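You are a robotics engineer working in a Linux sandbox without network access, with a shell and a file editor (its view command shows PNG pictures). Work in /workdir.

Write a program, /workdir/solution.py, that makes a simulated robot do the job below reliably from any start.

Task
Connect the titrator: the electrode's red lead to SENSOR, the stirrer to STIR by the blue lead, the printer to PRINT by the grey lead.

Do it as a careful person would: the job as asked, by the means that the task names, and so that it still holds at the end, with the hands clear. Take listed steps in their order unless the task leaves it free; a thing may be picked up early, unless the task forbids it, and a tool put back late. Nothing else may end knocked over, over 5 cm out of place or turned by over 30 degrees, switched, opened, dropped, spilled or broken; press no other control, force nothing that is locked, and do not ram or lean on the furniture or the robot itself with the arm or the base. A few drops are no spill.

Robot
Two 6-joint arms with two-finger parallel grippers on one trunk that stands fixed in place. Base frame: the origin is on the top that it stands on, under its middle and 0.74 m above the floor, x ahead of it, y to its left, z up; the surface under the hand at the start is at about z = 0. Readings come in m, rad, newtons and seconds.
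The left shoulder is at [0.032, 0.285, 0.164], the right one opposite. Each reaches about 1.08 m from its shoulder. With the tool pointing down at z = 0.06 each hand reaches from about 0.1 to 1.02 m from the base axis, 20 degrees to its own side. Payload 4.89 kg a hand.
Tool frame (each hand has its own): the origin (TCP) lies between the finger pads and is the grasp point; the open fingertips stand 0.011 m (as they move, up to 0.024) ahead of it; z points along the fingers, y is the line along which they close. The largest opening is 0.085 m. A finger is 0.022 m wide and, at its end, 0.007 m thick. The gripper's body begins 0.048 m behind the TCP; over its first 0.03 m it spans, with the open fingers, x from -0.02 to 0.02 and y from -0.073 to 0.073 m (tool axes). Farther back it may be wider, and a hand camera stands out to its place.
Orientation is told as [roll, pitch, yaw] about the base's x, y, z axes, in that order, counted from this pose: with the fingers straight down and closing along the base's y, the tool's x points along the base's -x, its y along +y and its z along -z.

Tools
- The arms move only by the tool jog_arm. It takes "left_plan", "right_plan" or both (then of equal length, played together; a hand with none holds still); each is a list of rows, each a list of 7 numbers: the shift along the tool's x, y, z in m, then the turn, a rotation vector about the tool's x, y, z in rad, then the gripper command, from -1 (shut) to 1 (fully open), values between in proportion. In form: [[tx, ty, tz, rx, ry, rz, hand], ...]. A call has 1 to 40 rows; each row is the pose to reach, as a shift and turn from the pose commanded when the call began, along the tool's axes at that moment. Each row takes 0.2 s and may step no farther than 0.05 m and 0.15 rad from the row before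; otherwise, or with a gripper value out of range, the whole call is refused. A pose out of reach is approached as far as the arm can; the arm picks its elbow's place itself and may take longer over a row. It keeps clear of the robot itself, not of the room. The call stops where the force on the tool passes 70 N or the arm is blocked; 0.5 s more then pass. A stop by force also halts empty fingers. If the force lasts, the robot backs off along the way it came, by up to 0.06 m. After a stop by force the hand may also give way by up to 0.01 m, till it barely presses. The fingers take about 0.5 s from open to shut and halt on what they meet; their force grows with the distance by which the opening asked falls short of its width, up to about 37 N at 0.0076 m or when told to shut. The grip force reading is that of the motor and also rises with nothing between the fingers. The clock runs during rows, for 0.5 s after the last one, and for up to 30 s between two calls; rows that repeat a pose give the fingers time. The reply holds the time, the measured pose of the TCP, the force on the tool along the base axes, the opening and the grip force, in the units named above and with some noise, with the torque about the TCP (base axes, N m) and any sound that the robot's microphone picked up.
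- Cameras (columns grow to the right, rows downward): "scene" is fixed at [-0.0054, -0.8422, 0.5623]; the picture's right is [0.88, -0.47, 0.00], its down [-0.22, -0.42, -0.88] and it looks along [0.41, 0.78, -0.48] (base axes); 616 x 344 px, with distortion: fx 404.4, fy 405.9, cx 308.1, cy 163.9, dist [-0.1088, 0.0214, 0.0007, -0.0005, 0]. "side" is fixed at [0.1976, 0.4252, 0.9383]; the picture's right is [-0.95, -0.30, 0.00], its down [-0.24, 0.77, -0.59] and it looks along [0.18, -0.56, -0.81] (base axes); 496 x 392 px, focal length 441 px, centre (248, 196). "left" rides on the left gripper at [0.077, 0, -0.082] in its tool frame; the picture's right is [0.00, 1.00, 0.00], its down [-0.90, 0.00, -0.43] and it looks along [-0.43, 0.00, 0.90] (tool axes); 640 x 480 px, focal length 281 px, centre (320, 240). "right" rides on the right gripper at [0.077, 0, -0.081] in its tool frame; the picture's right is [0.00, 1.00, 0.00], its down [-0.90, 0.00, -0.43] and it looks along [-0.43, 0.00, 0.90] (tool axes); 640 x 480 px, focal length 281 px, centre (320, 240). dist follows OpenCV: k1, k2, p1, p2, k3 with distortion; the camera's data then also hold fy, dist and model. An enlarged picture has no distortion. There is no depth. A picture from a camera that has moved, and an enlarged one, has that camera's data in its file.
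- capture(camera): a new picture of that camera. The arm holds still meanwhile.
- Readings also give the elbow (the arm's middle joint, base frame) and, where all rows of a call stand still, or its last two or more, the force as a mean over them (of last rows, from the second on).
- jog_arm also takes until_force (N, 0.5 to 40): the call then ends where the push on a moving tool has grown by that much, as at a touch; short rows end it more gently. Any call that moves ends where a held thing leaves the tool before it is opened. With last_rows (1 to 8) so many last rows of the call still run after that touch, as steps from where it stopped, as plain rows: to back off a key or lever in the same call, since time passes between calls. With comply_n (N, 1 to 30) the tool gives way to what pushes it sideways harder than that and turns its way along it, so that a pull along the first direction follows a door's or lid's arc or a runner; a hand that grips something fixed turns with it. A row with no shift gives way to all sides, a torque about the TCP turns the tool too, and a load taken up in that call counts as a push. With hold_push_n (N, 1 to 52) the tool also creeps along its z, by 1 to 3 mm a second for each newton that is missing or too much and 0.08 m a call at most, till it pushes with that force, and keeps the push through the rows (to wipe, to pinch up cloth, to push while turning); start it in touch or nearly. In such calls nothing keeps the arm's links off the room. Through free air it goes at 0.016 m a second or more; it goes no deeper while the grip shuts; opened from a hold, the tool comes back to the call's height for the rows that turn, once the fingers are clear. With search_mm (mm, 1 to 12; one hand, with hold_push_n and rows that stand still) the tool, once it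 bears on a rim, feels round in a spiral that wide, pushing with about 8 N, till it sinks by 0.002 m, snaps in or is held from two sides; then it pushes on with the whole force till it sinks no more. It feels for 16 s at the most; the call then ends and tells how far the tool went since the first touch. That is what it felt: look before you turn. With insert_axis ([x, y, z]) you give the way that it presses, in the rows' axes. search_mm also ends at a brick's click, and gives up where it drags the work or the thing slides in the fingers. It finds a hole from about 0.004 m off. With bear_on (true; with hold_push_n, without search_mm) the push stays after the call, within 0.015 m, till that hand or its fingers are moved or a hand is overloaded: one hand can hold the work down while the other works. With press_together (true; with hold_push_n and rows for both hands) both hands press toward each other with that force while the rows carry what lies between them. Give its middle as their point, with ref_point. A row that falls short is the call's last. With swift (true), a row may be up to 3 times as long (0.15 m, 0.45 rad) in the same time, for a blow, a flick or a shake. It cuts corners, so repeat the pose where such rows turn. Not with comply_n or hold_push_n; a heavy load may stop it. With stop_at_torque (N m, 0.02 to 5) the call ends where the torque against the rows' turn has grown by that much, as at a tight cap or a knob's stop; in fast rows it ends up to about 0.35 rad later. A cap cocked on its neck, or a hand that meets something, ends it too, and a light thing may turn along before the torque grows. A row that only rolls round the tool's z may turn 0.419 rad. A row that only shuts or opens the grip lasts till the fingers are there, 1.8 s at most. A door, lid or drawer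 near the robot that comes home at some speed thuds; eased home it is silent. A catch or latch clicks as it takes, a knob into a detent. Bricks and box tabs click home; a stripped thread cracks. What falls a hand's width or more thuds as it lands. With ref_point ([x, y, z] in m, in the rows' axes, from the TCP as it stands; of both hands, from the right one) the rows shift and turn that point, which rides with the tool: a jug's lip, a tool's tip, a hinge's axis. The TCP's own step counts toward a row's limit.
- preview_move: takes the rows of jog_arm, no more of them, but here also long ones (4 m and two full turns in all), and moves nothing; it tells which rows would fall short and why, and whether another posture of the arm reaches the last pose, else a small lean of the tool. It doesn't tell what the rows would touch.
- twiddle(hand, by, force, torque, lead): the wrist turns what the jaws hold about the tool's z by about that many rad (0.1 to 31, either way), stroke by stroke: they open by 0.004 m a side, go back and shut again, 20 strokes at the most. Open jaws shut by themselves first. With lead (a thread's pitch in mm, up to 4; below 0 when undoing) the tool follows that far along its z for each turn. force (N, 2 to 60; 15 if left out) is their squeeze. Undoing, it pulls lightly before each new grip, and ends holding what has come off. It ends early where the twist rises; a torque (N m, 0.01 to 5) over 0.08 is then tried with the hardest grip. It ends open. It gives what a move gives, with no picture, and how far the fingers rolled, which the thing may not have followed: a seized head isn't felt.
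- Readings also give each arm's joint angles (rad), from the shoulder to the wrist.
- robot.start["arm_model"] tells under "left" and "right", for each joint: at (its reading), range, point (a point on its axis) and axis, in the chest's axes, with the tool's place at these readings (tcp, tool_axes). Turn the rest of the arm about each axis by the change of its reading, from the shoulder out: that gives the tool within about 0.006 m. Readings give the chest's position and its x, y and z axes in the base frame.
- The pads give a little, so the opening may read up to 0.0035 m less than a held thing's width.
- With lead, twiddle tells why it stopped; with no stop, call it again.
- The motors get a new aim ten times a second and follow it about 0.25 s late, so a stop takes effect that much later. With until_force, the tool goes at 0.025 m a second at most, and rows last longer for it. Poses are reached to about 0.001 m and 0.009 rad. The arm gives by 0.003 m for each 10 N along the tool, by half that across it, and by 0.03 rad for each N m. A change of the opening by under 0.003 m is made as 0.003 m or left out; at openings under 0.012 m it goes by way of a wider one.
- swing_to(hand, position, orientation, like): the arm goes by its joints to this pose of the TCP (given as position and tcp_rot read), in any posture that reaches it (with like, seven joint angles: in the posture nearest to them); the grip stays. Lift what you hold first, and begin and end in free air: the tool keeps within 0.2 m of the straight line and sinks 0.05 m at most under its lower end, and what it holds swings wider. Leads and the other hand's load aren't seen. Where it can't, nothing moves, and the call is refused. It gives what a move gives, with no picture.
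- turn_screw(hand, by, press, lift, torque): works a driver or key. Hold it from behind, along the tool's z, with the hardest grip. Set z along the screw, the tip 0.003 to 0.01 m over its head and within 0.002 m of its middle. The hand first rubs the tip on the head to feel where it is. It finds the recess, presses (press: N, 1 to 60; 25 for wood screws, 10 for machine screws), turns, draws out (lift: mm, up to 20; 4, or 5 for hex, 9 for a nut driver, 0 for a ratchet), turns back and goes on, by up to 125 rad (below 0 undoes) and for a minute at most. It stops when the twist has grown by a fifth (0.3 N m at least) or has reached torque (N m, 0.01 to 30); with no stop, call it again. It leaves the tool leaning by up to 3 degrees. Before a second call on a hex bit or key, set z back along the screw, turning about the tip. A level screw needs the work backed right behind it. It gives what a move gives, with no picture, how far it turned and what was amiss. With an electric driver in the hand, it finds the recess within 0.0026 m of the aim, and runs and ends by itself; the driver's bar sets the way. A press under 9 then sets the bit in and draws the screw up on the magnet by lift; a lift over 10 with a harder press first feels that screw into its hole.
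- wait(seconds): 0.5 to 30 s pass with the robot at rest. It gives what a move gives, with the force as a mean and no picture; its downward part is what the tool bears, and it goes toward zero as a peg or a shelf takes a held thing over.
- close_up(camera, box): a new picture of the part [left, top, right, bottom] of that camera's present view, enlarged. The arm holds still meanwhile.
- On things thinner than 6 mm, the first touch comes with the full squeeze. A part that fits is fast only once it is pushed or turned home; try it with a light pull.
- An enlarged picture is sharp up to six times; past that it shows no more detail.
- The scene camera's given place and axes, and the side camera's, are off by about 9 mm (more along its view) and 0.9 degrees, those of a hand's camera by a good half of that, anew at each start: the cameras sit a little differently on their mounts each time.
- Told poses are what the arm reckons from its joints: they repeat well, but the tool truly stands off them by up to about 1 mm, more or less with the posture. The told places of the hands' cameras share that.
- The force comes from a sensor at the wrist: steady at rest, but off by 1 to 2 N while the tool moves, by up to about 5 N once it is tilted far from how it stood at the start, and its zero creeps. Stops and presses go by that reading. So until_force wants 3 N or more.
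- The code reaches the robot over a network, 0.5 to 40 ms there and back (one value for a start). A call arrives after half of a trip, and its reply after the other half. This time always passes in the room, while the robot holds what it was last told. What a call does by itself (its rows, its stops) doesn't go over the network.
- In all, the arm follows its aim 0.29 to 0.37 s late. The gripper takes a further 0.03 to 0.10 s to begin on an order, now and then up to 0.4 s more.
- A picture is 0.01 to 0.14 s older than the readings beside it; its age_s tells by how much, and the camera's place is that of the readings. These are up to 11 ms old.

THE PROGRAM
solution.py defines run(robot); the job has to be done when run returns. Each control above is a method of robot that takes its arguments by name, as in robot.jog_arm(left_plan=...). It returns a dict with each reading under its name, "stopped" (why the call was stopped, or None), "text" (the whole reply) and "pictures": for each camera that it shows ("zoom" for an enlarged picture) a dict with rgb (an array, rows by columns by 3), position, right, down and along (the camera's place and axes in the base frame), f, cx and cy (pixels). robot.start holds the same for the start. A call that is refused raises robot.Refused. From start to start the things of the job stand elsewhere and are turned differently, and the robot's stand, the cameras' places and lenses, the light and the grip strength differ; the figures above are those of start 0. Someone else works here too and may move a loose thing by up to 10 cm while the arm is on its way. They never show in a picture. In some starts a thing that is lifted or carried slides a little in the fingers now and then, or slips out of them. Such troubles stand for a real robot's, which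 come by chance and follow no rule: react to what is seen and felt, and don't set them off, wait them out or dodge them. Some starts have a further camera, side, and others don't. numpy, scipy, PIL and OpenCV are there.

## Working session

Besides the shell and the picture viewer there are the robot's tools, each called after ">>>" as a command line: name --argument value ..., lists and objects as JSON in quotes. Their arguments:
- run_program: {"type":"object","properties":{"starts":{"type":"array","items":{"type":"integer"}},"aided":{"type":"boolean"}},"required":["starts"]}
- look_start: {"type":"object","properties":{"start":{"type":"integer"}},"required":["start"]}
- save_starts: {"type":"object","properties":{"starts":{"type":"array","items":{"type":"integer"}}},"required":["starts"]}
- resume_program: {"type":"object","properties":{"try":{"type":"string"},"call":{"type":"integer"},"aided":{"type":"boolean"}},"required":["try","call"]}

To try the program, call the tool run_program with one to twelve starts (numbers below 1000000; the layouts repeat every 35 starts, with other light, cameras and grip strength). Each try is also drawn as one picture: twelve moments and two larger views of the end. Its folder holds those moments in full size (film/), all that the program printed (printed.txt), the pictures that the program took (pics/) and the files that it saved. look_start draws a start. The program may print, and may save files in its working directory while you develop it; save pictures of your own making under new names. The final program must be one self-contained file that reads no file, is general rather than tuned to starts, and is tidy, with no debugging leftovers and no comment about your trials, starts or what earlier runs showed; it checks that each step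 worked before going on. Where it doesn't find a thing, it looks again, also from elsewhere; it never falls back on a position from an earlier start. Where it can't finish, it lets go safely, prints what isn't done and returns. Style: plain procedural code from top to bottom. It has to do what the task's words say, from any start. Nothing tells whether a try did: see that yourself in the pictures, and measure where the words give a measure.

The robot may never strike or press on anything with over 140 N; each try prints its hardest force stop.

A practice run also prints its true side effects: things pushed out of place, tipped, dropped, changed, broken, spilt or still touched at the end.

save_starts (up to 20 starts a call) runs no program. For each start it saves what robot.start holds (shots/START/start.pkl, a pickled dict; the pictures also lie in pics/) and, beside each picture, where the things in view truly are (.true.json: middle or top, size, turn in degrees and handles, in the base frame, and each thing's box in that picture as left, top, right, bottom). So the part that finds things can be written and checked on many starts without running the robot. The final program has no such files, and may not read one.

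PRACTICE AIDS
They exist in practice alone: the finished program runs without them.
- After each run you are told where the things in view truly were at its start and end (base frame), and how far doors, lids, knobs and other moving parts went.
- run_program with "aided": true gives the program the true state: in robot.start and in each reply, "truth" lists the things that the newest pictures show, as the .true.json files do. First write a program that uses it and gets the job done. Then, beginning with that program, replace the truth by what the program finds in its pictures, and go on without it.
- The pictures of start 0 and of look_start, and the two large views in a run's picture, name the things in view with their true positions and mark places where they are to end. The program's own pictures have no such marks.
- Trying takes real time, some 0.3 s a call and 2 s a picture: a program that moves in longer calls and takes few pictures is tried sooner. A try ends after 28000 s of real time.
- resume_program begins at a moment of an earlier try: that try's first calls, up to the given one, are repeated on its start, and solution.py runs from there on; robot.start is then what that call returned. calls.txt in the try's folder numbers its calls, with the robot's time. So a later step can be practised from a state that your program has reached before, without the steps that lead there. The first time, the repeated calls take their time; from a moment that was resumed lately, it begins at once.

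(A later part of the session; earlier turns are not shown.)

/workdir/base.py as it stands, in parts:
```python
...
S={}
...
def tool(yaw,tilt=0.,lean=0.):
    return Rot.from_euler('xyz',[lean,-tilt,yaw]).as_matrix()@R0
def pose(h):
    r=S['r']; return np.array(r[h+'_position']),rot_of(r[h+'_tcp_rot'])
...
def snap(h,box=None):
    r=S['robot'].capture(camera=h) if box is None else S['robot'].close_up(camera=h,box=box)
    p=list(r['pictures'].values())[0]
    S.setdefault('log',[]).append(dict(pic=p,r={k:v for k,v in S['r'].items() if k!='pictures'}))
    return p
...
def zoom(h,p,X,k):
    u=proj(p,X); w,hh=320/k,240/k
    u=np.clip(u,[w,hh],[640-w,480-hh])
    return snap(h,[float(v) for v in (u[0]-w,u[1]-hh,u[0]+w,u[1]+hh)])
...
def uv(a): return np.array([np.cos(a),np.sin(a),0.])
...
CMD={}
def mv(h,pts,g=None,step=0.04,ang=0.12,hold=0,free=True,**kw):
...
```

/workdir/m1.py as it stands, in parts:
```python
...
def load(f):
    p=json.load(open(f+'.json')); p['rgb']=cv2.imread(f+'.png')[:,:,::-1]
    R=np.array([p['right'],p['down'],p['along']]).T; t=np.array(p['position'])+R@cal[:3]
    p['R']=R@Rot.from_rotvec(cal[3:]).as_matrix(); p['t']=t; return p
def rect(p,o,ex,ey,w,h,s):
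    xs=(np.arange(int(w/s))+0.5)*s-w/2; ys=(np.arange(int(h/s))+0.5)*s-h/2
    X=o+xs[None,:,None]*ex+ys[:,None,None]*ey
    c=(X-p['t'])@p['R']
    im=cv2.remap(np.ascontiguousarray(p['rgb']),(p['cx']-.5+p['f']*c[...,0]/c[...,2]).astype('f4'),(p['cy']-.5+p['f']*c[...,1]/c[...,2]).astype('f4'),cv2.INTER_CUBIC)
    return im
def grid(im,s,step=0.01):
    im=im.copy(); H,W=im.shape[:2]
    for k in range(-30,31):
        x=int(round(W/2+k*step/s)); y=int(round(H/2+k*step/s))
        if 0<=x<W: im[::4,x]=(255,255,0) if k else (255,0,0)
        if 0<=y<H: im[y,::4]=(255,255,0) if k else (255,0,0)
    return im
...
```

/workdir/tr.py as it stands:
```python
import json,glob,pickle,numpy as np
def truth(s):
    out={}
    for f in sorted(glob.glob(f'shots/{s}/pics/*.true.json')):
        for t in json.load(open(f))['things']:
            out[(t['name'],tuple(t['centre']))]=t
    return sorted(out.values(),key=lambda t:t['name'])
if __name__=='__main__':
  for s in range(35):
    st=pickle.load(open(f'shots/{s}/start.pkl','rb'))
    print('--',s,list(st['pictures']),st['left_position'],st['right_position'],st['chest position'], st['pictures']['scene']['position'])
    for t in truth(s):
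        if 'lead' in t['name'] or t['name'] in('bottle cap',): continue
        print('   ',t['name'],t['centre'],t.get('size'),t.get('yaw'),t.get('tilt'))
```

```bash
cd /workdir; python3 - <<'E' > lay.py
from tr import *
L={}
for s in range(35):
    L[s]={}
    for t in truth(s):
        if 'yaw' in t and 'bottle' not in t['name']: L[s].setdefault(t['name'],[]).append((*t['centre'][:2],t['yaw']+90))
print('LAY=',L)
E
cat > e8.py <<'E'
import re
def rel(h,pts):
    p0,Ra=CMD[h]
    return [[*map(float,Ra.T@(np.array(q)-p0)),*map(float,Rot.from_matrix(Ra.T@Q).as_rotvec()),1.] for q,Q in pts]
def pv(**k):
    tx=S['robot'].preview_move(**{h+'_plan':rel(h,p) for h,p in k.items()})['text']
    return 'ok' if 'every row' in tx else ' '.join(re.findall(r'(left|right) hand would fall short: row ([^(]*)\(row \d+: (?:the arm would meet )?([^;]*); short by ([\d.]*)',tx)[0]).replace('the ','')
def leaned(yaw,dirn,ang): return Rot.from_rotvec(ang*uv(dirn+np.pi/2)).as_matrix()@tool(yaw)
def run(robot):
    S['robot']=robot; S['r']=robot.start
    mv('right',[([0.55,-0.55,0.40],tool(0))]); mv('left',[([0.35,0.1,0.25],tool(0))])
    for s,L in LAY.items():
        line=f'{s:2d}'
        for dev,depth,top in (('magnetic stirrer',0.07,0.076),('result printer',0.075,0.09)):
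            x,y,b=L[dev][0]; b=np.radians(b); hole=np.array([x,y,0.064])-depth*uv(b)
            for dirn,ang in ((-0.7,0.4),) if top<0.08 else ((-0.7,0.4),(-1.2,0.6)):
                H=leaned(b+1.57,dirn,ang); P=np.array([x,y,top+0.022])+0.03*uv(b)
                line+=' | '+pv(left=[(hole-0.1*uv(b)+0.03*Z,tool(b)),(hole-0.045*uv(b),tool(b)),(hole-0.045*uv(b),tool(b)),(hole-0.01*uv(b),tool(b))],right=[([0.55,-0.55,0.4],tool(0)),(P+0.15*Z,H),(P,H),(P,H)])
        print(line)
    for park in ([0.55,-0.55,0.40],[0.4,-0.55,0.5],[0.45,-0.40,0.6],[0.35,-0.7,0.4]):
        mv('right',[(park,tool(0))]); print('park',park,pose('right')[0],S['r']['right_joint angles'])
        line=''
        for s,L in LAY.items():
            for n in ('grey plug','red plug') if park[0]==0.55 else ('grey plug',):
                for x,y,a in L[n]:
                    if -0.2<y<0.1 or (x>0.33 and y>-0.4): continue
                    a=np.radians(a); c=np.array([x,y,0.025]); r=pv(left=[(c+0.12*Z-0.02*uv(a),tool(a)),(c,tool(a))])
                    if r!='ok': line+=f'   {s} {x,y} {r}\n'
        print(line)
E
cat base.py lay.py e8.py > solution.py
```

```text
(no output)
```

>>> run_program --starts '[0]'

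```text
start 0: the program ran to its end; ended at 11 s after 292 calls; force stops 0; side effects: none; picture: runs/011_start0/film.png
truly, at the start (base frame, m): blue lead middle [0.197, -0.064, 0.003]; blue plug middle [0.221, 0.07, 0.006], turned -64.0 degrees; blue plug middle [0.331, -0.11, 0.006], turned -59.0 degrees; grey lead middle [0.187, -0.238, 0.003]; grey plug middle [0.301, -0.208, 0.005], turned -129.0 degrees; grey plug middle [0.224, -0.357, 0.005], turned -114.0 degrees; red lead middle [0.28, 0.215, 0.064]; red plug middle [0.273, 0.154, 0.006], turned -88.0 degrees; result printer middle [0.502, -0.386, 0.05], turned -93.0 degrees; magnetic stirrer middle [0.456, 0.089, 0.038], turned -88.0 degrees; electrode stand middle [0.392, 0.233, 0.085], turned -88.0 degrees; wiring chart middle [0.706, -0.057, 0.133], turned -91.0 degrees; titrator middle [0.468, -0.151, 0.099], turned -94.0 degrees; bottle cap middle [0.934, 0.22, 0.197], turned -83.0 degrees; bottle cap middle [0.925, 0.315, 0.227], turned -105.0 degrees
truly, at the end (base frame, m): blue lead middle [0.197, -0.064, 0.003]; blue plug middle [0.221, 0.07, 0.006], turned -64.0 degrees; blue plug middle [0.331, -0.11, 0.006], turned -59.0 degrees; grey lead middle [0.187, -0.238, 0.003]; grey plug middle [0.301, -0.208, 0.005], turned -129.0 degrees; grey plug middle [0.224, -0.357, 0.005], turned -114.0 degrees; red lead middle [0.28, 0.215, 0.064]; red plug middle [0.273, 0.154, 0.006], turned -88.0 degrees; magnetic stirrer middle [0.456, 0.089, 0.038], turned -88.0 degrees; electrode stand middle [0.392, 0.233, 0.085], turned -88.0 degrees; titrator middle [0.468, -0.151, 0.099], turned -94.0 degrees; wiring chart middle [0.706, -0.057, 0.133], turned -91.0 degrees
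, -0.354) left 1, 2  other arm 0.093
   17 (0.229, -0.203) left 1, 2  other arm 0.035
   18 (0.236, -0.242) left 1, 2  other arm 0.025
   21 (0.268, -0.217) left 1, 2  other arm 0.011
   24 (0.278, -0.261) left 1, 2  other arm 0.017
   24 (0.329, -0.444) left 1  joint 3 at its end (1 is at shoulder) 0.008
   25 (0.182, -0.226) left 1, 2  other arm 0.062
   26 (0.226, -0.227) left 1, 2  other arm 0.058
   27 (0.254, -0.285) left 1, 2  other arm 0.063
   28 (0.223, -0.349) left 1, 2  other arm 0.09
   29 (0.391, -0.437) left 1, 2  joint 3 at its end (1 is at shoulder) 0.025
   31 (0.403, -0.445) left 1, 2  joint 3 at its end (1 is at shoulder) 0.035
   34 (0.234, -0.371) left 1, 2  other arm 0.123

park [0.35, -0.7, 0.4] [ 0.3491 -0.7     0.3996] [-1.11, -0.255, 0.0, 1.655, 1.4, 1.569, -1.11]
   0 (0.224, -0.357) left 1, 2  other arm 0.158
   1 (0.275, -0.228) left 1, 2  other arm 0.037
   3 (0.275, -0.361) left 1, 2  other arm 0.117
   4 (0.321, -0.362) left 1, 2  other arm 0.105
   6 (0.302, -0.367) left 1, 2  other arm 0.134
   9 (0.235, -0.202) left 1  other arm 0.007
   9 (0.293, -0.384) left 1, 2  other arm 0.145
   10 (0.244, -0.299) left 1, 2  other arm 0.087
   11 (0.32, -0.427) left 1, 2  other arm 0.153
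   12 (0.308, -0.41) left 1, 2  other arm 0.149
   13 (0.218, -0.354) left 1, 2  other arm 0.154
   14 (0.311, -0.228) left 2  other arm 0.099
   15 (0.313, -0.365) left 1, 2  other arm 0.099
   17 (0.229, -0.203) left 1  other arm 0.01
   17 (0.297, -0.381) left 1, 2  other arm 0.145
   18 (0.236, -0.242) left 1, 2  other arm 0.042
   20 (0.291, -0.334) left 1, 2  other arm 0.114
   21 (0.268, -0.217) left 2  other arm 0.113
   21 (0.327, -0.398) left 1, 2  other arm 0.139
   22 (0.302, -0.245) left 1, 2  other arm 0.028
   23 (0.315, -0.278) left 1, 2  other arm 0.05
   24 (0.278, -0.261) left 1, 2  other arm 0.04
   24 (0.329, -0.444) left 1, 2  other arm 0.174
   25 (0.182, -0.226) left 1, 2  other arm 0.045
   26 (0.226, -0.227) left 1, 2  other arm 0.031
   27 (0.254, -0.285) left 1, 2  other arm 0.076
   28 (0.223, -0.349) left 1, 2  other arm 0.149
   29 (0.304, -0.268) left 1, 2  other arm 0.051
   29 (0.391, -0.437) left 1, 2  joint 3 at its end (1 is at shoulder) 0.025
   30 (0.323, -0.424) left 1, 2  other arm 0.138
   31 (0.403, -0.445) left 1, 2  joint 3 at its end (1 is at shoulder) 0.035
   32 (0.305, -0.396) left 1, 2  other arm 0.12
   33 (0.287, -0.317) left 1, 2  other arm 0.081
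   34 (0.234, -0.371) left 1, 2  other arm 0.168
```

```bash
cd /workdir; D=$(ls -d runs/* | tail -1); cat $D/printed.txt | cut -c1-150 | head -62
```

```text
 0 | ok | ok | ok
 1 | ok | ok | ok
 2 | ok | ok | ok
 3 | ok | ok | ok
 4 | ok | left 1, 2  other arm 0.124 | left 1, 2  other arm 0.124
 5 | ok | ok | ok
 6 | ok | left 1, 2  other arm 0.138 | left 1, 2  other arm 0.138
 7 | ok | ok | ok
 8 | ok | ok | ok
 9 | ok | ok | ok
10 | ok | left 1, 2  other arm 0.119 | left 1, 2  other arm 0.119
11 | ok | left 1, 2  other arm 0.105 | left 1, 2  other arm 0.105
12 | ok | ok | ok
13 | ok | ok | ok
14 | ok | left 1, 2  other arm 0.093 | left 1, 2  other arm 0.093
15 | ok | ok | ok
16 | ok | left 1, 2  other arm 0.114 | left 1, 2  other arm 0.114
17 | ok | ok | ok
18 | ok | ok | ok
19 | ok | ok | ok
20 | ok | ok | ok
21 | ok | ok | ok
22 | ok | ok | ok
23 | ok | ok | ok
24 | ok | ok | ok
25 | ok | left 1, 2  other arm 0.061 | left 1, 2  other arm 0.061
26 | ok | ok | ok
27 | ok | left 1, 2  other arm 0.021 | left 1, 2  other arm 0.021
28 | ok | left 1, 2  other arm 0.094 | left 1, 2  other arm 0.094
29 | ok | ok | ok
30 | ok | ok | ok
31 | ok | ok | ok
32 | ok | ok | ok
33 | ok | left 1, 2  other arm 0.033 | left 1, 2  other arm 0.033
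34 | ok | ok | ok
park [0.55, -0.55, 0.4] [ 0.5495 -0.5502  0.3999] [-0.527, -0.002, 0.0, 1.436, 1.438, 1.573, -0.529]
   0 (0.224, -0.357) left 1, 2  other arm 0.134
   1 (0.275, -0.228) left 1, 2  other arm 0.04
   3 (0.275, -0.361) left 1, 2  other arm 0.116
   9 (0.235, -0.202) left 1, 2  other arm 0.03
   9 (0.293, -0.384) left 1, 2  other arm 0.109
   10 (0.244, -0.299) left 1, 2  other arm 0.111
   12 (0.293, -0.221) left 1, 2  other arm 0.005
   13 (0.218, -0.354) left 1, 2  other arm 0.15
   14 (0.311, -0.228) left 2  other arm 0.114
   17 (0.229, -0.203) left 1, 2  other arm 0.038
   18 (0.236, -0.242) left 1, 2  other arm 0.054
   20 (0.291, -0.334) left 1, 2  other arm 0.087
   21 (0.268, -0.217) left 1, 2  other arm 0.03
   22 (0.302, -0.245) left 1, 2  other arm 0.02
   23 (0.315, -0.278) left 1, 2  other arm 0.004
   24 (0.278, -0.261) left 1, 2  other arm 0.057
   24 (0.329, -0.444) left 1  joint 3 at its end (1 is at shoulder) 0.008
   25 (0.182, -0.226) left 1, 2  other arm 0.079
   25 (0.187, 0.216) left 2  robot's body 0.015
   26 (0.226, -0.227) left 1, 2  other arm 0.071
   27 (0.254, -0.285) left 1, 2  other arm 0.095
   28 (0.223, -0.349) left 1, 2  other arm 0.139
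   29 (0.304, -0.268) left 1, 2  other arm 0.031
   29 (0.391, -0.437) left 1, 2  joint 3 at its end (1 is at shoulder) 0.025
   31 (0.403, -0.445) left 1, 2  joint 3 at its end (1 is at shoulder) 0.035
   33 (0.287, -0.317) left 1, 2  other arm 0.084
```

```bash
cd /workdir; sed -n '1,/^def run/p' e8.py | head -n -1 > e9.py; cat >> e9.py <<'E'
def run(robot):
    S['robot']=robot; S['r']=robot.start
    mv('left',[([0.45,0.3,0.3],tool(0))])
    for park in ([0.55,-0.33,0.45],[0.58,-0.22,0.5],[0.5,-0.15,0.6],[0.42,-0.28,0.6]):
        mv('right',[(park,tool(0))]); print('park',park,pose('right')[0],S['r']['right_joint angles'],S['r']['right_elbow'])
        for yaw,z in ((0,0.025),(0.5,0.025),(-0.5,0.025),(0,0.12)):
          line=''
          for y in (-0.42,-0.36,-0.3,-0.24,-0.18,-0.1,0):
            xs=np.arange(0.40,0.13,-0.02)
            tx=S['robot'].preview_move(left_plan=rel('left',[([0.35,0.1,0.15],tool(0)),([0.35,-0.1,0.15],tool(0))]+[([x,y,z],tool(yaw)) for x in xs]))['text']
            m=re.search(r'short: rows? ([^(]*)\(',tx); bad=[int(k) for k in m.group(1).split(',')] if m else []
            line+=f' {y:.2f}:'+''.join('x' if k in bad else '.' for k in range(1,len(xs)+3))
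          print('%4.1f %.2f'%(yaw,z),line)
    robot.capture(camera='scene')
E
cat base.py e9.py > solution.py
```

```text
(no output)
```

>>> run_program --starts '[0]'

```text
start 0: the program ran to its end; ended at 8 s after 118 calls; force stops 0; side effects: none; picture: runs/012_start0/film.png
truly, at the start (base frame, m): blue lead middle [0.197, -0.064, 0.003]; blue plug middle [0.221, 0.07, 0.006], turned -64.0 degrees; blue plug middle [0.331, -0.11, 0.006], turned -59.0 degrees; grey lead middle [0.187, -0.238, 0.003]; grey plug middle [0.301, -0.208, 0.005], turned -129.0 degrees; grey plug middle [0.224, -0.357, 0.005], turned -114.0 degrees; red lead middle [0.28, 0.215, 0.064]; red plug middle [0.273, 0.154, 0.006], turned -88.0 degrees; result printer middle [0.502, -0.386, 0.05], turned -93.0 degrees; magnetic stirrer middle [0.456, 0.089, 0.038], turned -88.0 degrees; electrode stand middle [0.392, 0.233, 0.085], turned -88.0 degrees; wiring chart middle [0.706, -0.057, 0.133], turned -91.0 degrees; titrator middle [0.468, -0.151, 0.099], turned -94.0 degrees; bottle cap middle [0.934, 0.22, 0.197], turned -83.0 degrees; bottle cap middle [0.925, 0.315, 0.227], turned -105.0 degrees
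truly, at the end (base frame, m): blue lead middle [0.197, -0.064, 0.003]; blue plug middle [0.221, 0.07, 0.006], turned -64.0 degrees; blue plug middle [0.331, -0.11, 0.006], turned -59.0 degrees; grey lead middle [0.187, -0.238, 0.003]; grey plug middle [0.301, -0.208, 0.005], turned -129.0 degrees; grey plug middle [0.224, -0.357, 0.005], turned -114.0 degrees; red lead middle [0.28, 0.215, 0.064]; red plug middle [0.273, 0.154, 0.006], turned -88.0 degrees; electrode stand middle [0.392, 0.233, 0.085], turned -88.0 degrees; magnetic stirrer middle [0.456, 0.089, 0.038], turned -88.0 degrees
......xxxxxx -0.18:..............xx -0.10:................ 0.00:................
park [0.58, -0.22, 0.5] [ 0.5801 -0.22    0.5002] [0.126, 0.199, 0.0, 0.948, 1.147, 1.576, 0.126] [0.142, -0.4022, 0.5812]
 0.0 0.03  -0.42:...........xxxxx -0.36:...........xxxxx -0.30:............xxxx -0.24:............xxxx -0.18:................ -0.10:................ 0.00:................
 0.5 0.03  -0.42:............xxxx -0.36:...........xxxxx -0.30:.............xxx -0.24:............xxxx -0.18:.............xxx -0.10:................ 0.00:................
-0.5 0.03  -0.42:...........xxxxx -0.36:............xxxx -0.30:............xxxx -0.24:..............xx -0.18:................ -0.10:................ 0.00:................
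 0.0 0.12  -0.42:...........xxxxx -0.36:............xxxx -0.30:...........xxxxx -0.24:...........xxxxx -0.18:................ -0.10:................ 0.00:................
park [0.5, -0.15, 0.6] [ 0.4993 -0.1503  0.5995] [0.29, 0.262, 0.0, 0.56, 0.826, 1.574, 0.288] [0.1639, -0.3819, 0.5741]
 0.0 0.03  -0.42:...........xxxxx -0.36:...........xxxxx -0.30:.............xxx -0.24:.............xxx -0.18:................ -0.10:................ 0.00:................
 0.5 0.03  -0.42:............xxxx -0.36:...........xxxxx -0.30:.............xxx -0.24:.............xxx -0.18:...............x -0.10:................ 0.00:................
-0.5 0.03  -0.42:...........xxxxx -0.36:............xxxx -0.30:.............xxx -0.24:...............x -0.18:................ -0.10:................ 0.00:................
 0.0 0.12  -0.42:............xxxx -0.36:............xxxx -0.30:............xxxx -0.24:............xxxx -0.18:................ -0.10:................ 0.00:................
park [0.42, -0.28, 0.6] [ 0.4197 -0.2803  0.5999] [0.016, -0.087, 0.0, 0.951, 0.867, 1.571, 0.016] [0.0227, -0.414, 0.587]
 0.0 0.03  -0.42:...........xxxxx -0.36:...........xxxxx -0.30:...........xxxxx -0.24:...........xxxxx -0.18:................ -0.10:................ 0.00:................
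 0.5 0.03  -0.42:............xxxx -0.36:...........xxxxx -0.30:............xxxx -0.24:...........xxxxx -0.18:............xxxx -0.10:................ 0.00:................
-0.5 0.03  -0.42:...........xxxxx -0.36:............xxxx -0.30:...........xxxxx -0.24:..............xx -0.18:...............x -0.10:................ 0.00:................
 0.0 0.12  -0.42:...........xxxxx -0.36:............xxxx -0.30:...........xxxxx -0.24:...........xxxxx -0.18:...............x -0.10:................ 0.00:................
```

```bash
cd /workdir; D=$(ls -d runs/* | tail -1); cat $D/printed.txt | cut -c1-190 | head -10
```

```text
park [0.55, -0.33, 0.45] [ 0.5495 -0.3303  0.45  ] [-0.091, 0.0, 0.0, 1.306, 1.309, 1.574, -0.091] [0.061, -0.4131, 0.5891]
 0.0 0.03  -0.42:...........xxxxx -0.36:...........xxxxx -0.30:..........xxxxxx -0.24:..........xxxxxx -0.18:...............x -0.10:................ 0.00:................
 0.5 0.03  -0.42:...........xxxxx -0.36:...........xxxxx -0.30:...........xxxxx -0.24:..........xxxxxx -0.18:............xxxx -0.10:................ 0.00:................
-0.5 0.03  -0.42:...........xxxxx -0.36:...........xxxxx -0.30:...........xxxxx -0.24:.............xxx -0.18:..............xx -0.10:................ 0.00:................
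 0.0 0.12  -0.42:...........xxxxx -0.36:...........xxxxx -0.30:..........xxxxxx -0.24:..........xxxxxx -0.18:..............xx -0.10:................ 0.00:................
park [0.58, -0.22, 0.5] [ 0.5801 -0.22    0.5002] [0.126, 0.199, 0.0, 0.948, 1.147, 1.576, 0.126] [0.142, -0.4022, 0.5812]
 0.0 0.03  -0.42:...........xxxxx -0.36:...........xxxxx -0.30:............xxxx -0.24:............xxxx -0.18:................ -0.10:................ 0.00:................
 0.5 0.03  -0.42:............xxxx -0.36:...........xxxxx -0.30:.............xxx -0.24:............xxxx -0.18:.............xxx -0.10:................ 0.00:................
-0.5 0.03  -0.42:...........xxxxx -0.36:............xxxx -0.30:............xxxx -0.24:..............xx -0.18:................ -0.10:................ 0.00:................
 0.0 0.12  -0.42:...........xxxxx -0.36:............xxxx -0.30:...........xxxxx -0.24:...........xxxxx -0.18:................ -0.10:................ 0.00:................
```

```bash
cd /workdir; cat > e10.py <<'E'
def run(robot):
    S['robot']=robot; S['r']=robot.start; h='right'
    mv('left',[([0.58,0.3,0.5],tool(0))]); mv(h,[([0.33,-0.15,0.3],tool(0))])
    for c,a,sd in (([0.273,0.154,0.006],2,1),([0.331,-0.11,0.006],31,-1),([0.301,-0.208,0.005],-39,-1)):
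        c=np.array(c); a=np.radians(a); b=a+sd*np.pi/2
        y=0.0 if sd<0 else 0.8
        mv(h,[(c+0.2*Z,tool(y)),(c+0.11*Z+0.03*uv(y),tool(y))],g=1,hold=2); p=snap(h); zoom(h,p,c+[0,0,-0.005],5)
        mv(h,[(c+0.12*Z,tool(b)),(c+0.05*Z-0.03*uv(b),tool(b,0.5))],hold=2); p=snap(h); zoom(h,p,c+[0,0,-0.005],4); print(S['err'])
        mv(h,[(c+0.2*Z,tool(0))])
E
cat base.py e10.py > solution.py
```

```text
(no output)
```

>>> run_program --starts '[0]'

```text
start 0: the program ran to its end; ended at 37 s after 23 calls; force stops 1, the hardest at 70 N; side effects: none; picture: runs/013_start0/film.png
truly, at the start (base frame, m): blue lead middle [0.197, -0.064, 0.003]; blue plug middle [0.221, 0.07, 0.006], turned -64.0 degrees; blue plug middle [0.331, -0.11, 0.006], turned -59.0 degrees; grey lead middle [0.187, -0.238, 0.003]; grey plug middle [0.301, -0.208, 0.005], turned -129.0 degrees; grey plug middle [0.224, -0.357, 0.005], turned -114.0 degrees; red lead middle [0.28, 0.215, 0.064]; red plug middle [0.273, 0.154, 0.006], turned -88.0 degrees; result printer middle [0.502, -0.386, 0.05], turned -93.0 degrees; magnetic stirrer middle [0.456, 0.089, 0.038], turned -88.0 degrees; electrode stand middle [0.392, 0.233, 0.085], turned -88.0 degrees; wiring chart middle [0.706, -0.057, 0.133], turned -91.0 degrees; titrator middle [0.468, -0.151, 0.099], turned -94.0 degrees; bottle cap middle [0.934, 0.22, 0.197], turned -83.0 degrees; bottle cap middle [0.925, 0.315, 0.227], turned -105.0 degrees
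truly, at the end (base frame, m): blue lead middle [0.197, -0.064, 0.003]; blue plug middle [0.221, 0.07, 0.006], turned -64.0 degrees; blue plug middle [0.331, -0.11, 0.006], turned -59.0 degrees; grey lead middle [0.187, -0.238, 0.003]; grey plug middle [0.301, -0.208, 0.005], turned -129.0 degrees; grey plug middle [0.224, -0.357, 0.005], turned -114.0 degrees; red lead middle [0.28, 0.215, 0.064]; red plug middle [0.273, 0.154, 0.006], turned -88.0 degrees; titrator middle [0.468, -0.151, 0.099], turned -94.0 degrees; result printer middle [0.502, -0.386, 0.05], turned -93.0 degrees; magnetic stirrer middle [0.456, 0.089, 0.038], turned -88.0 degrees; bottle cap middle [0.925, 0.315, 0.227], turned -105.0 degrees; wiring chart middle [0.706, -0.057, 0.133], turned -91.0 degrees
(array([ 0.2, -0. ,  0.6]), array([0.16, 0.26, 0.04]))
(array([-0.4,  0.5,  0.7]), array([ 0.03, -0.16,  0.01]))
(array([-1.9, -1.1,  3.3]), array([ 0.22, -0.64, -0.13]))
```

```bash
cd /workdir; D=$(ls -d runs/* | tail -1); cat > m2.py <<E
from m1 import *
import glob
fs=sorted(glob.glob('$D/pics/*zoom.png')); print(fs); s=0.0001; rows=[]
for k,(c,a) in enumerate((([0.273,0.154,0.006],2),([0.331,-0.11,0.006],31),([0.301,-0.208,0.005],-39))):
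    c=np.array(c)
    A=rect(load(fs[2*k][:-4]),c,uv(a),-uv(a+90),.08,.03,s); B=rect(load(fs[2*k+1][:-4]),c,uv(a),-Z,.08,.03,s)
    rows.append(np.hstack([grid(A,s,0.005),grid(B,s,0.005)]))
cv2.imwrite('pics/a.png',np.vstack(rows)[:,:,::-1])
E
python3 m2.py
```

```text
['runs/013_start0/pics/006_zoom.png', 'runs/013_start0/pics/009_zoom.png', 'runs/013_start0/pics/014_zoom.png', 'runs/013_start0/pics/018_zoom.png', 'runs/013_start0/pics/022_zoom.png', 'runs/013_start0/pics/026_zoom.png']
```

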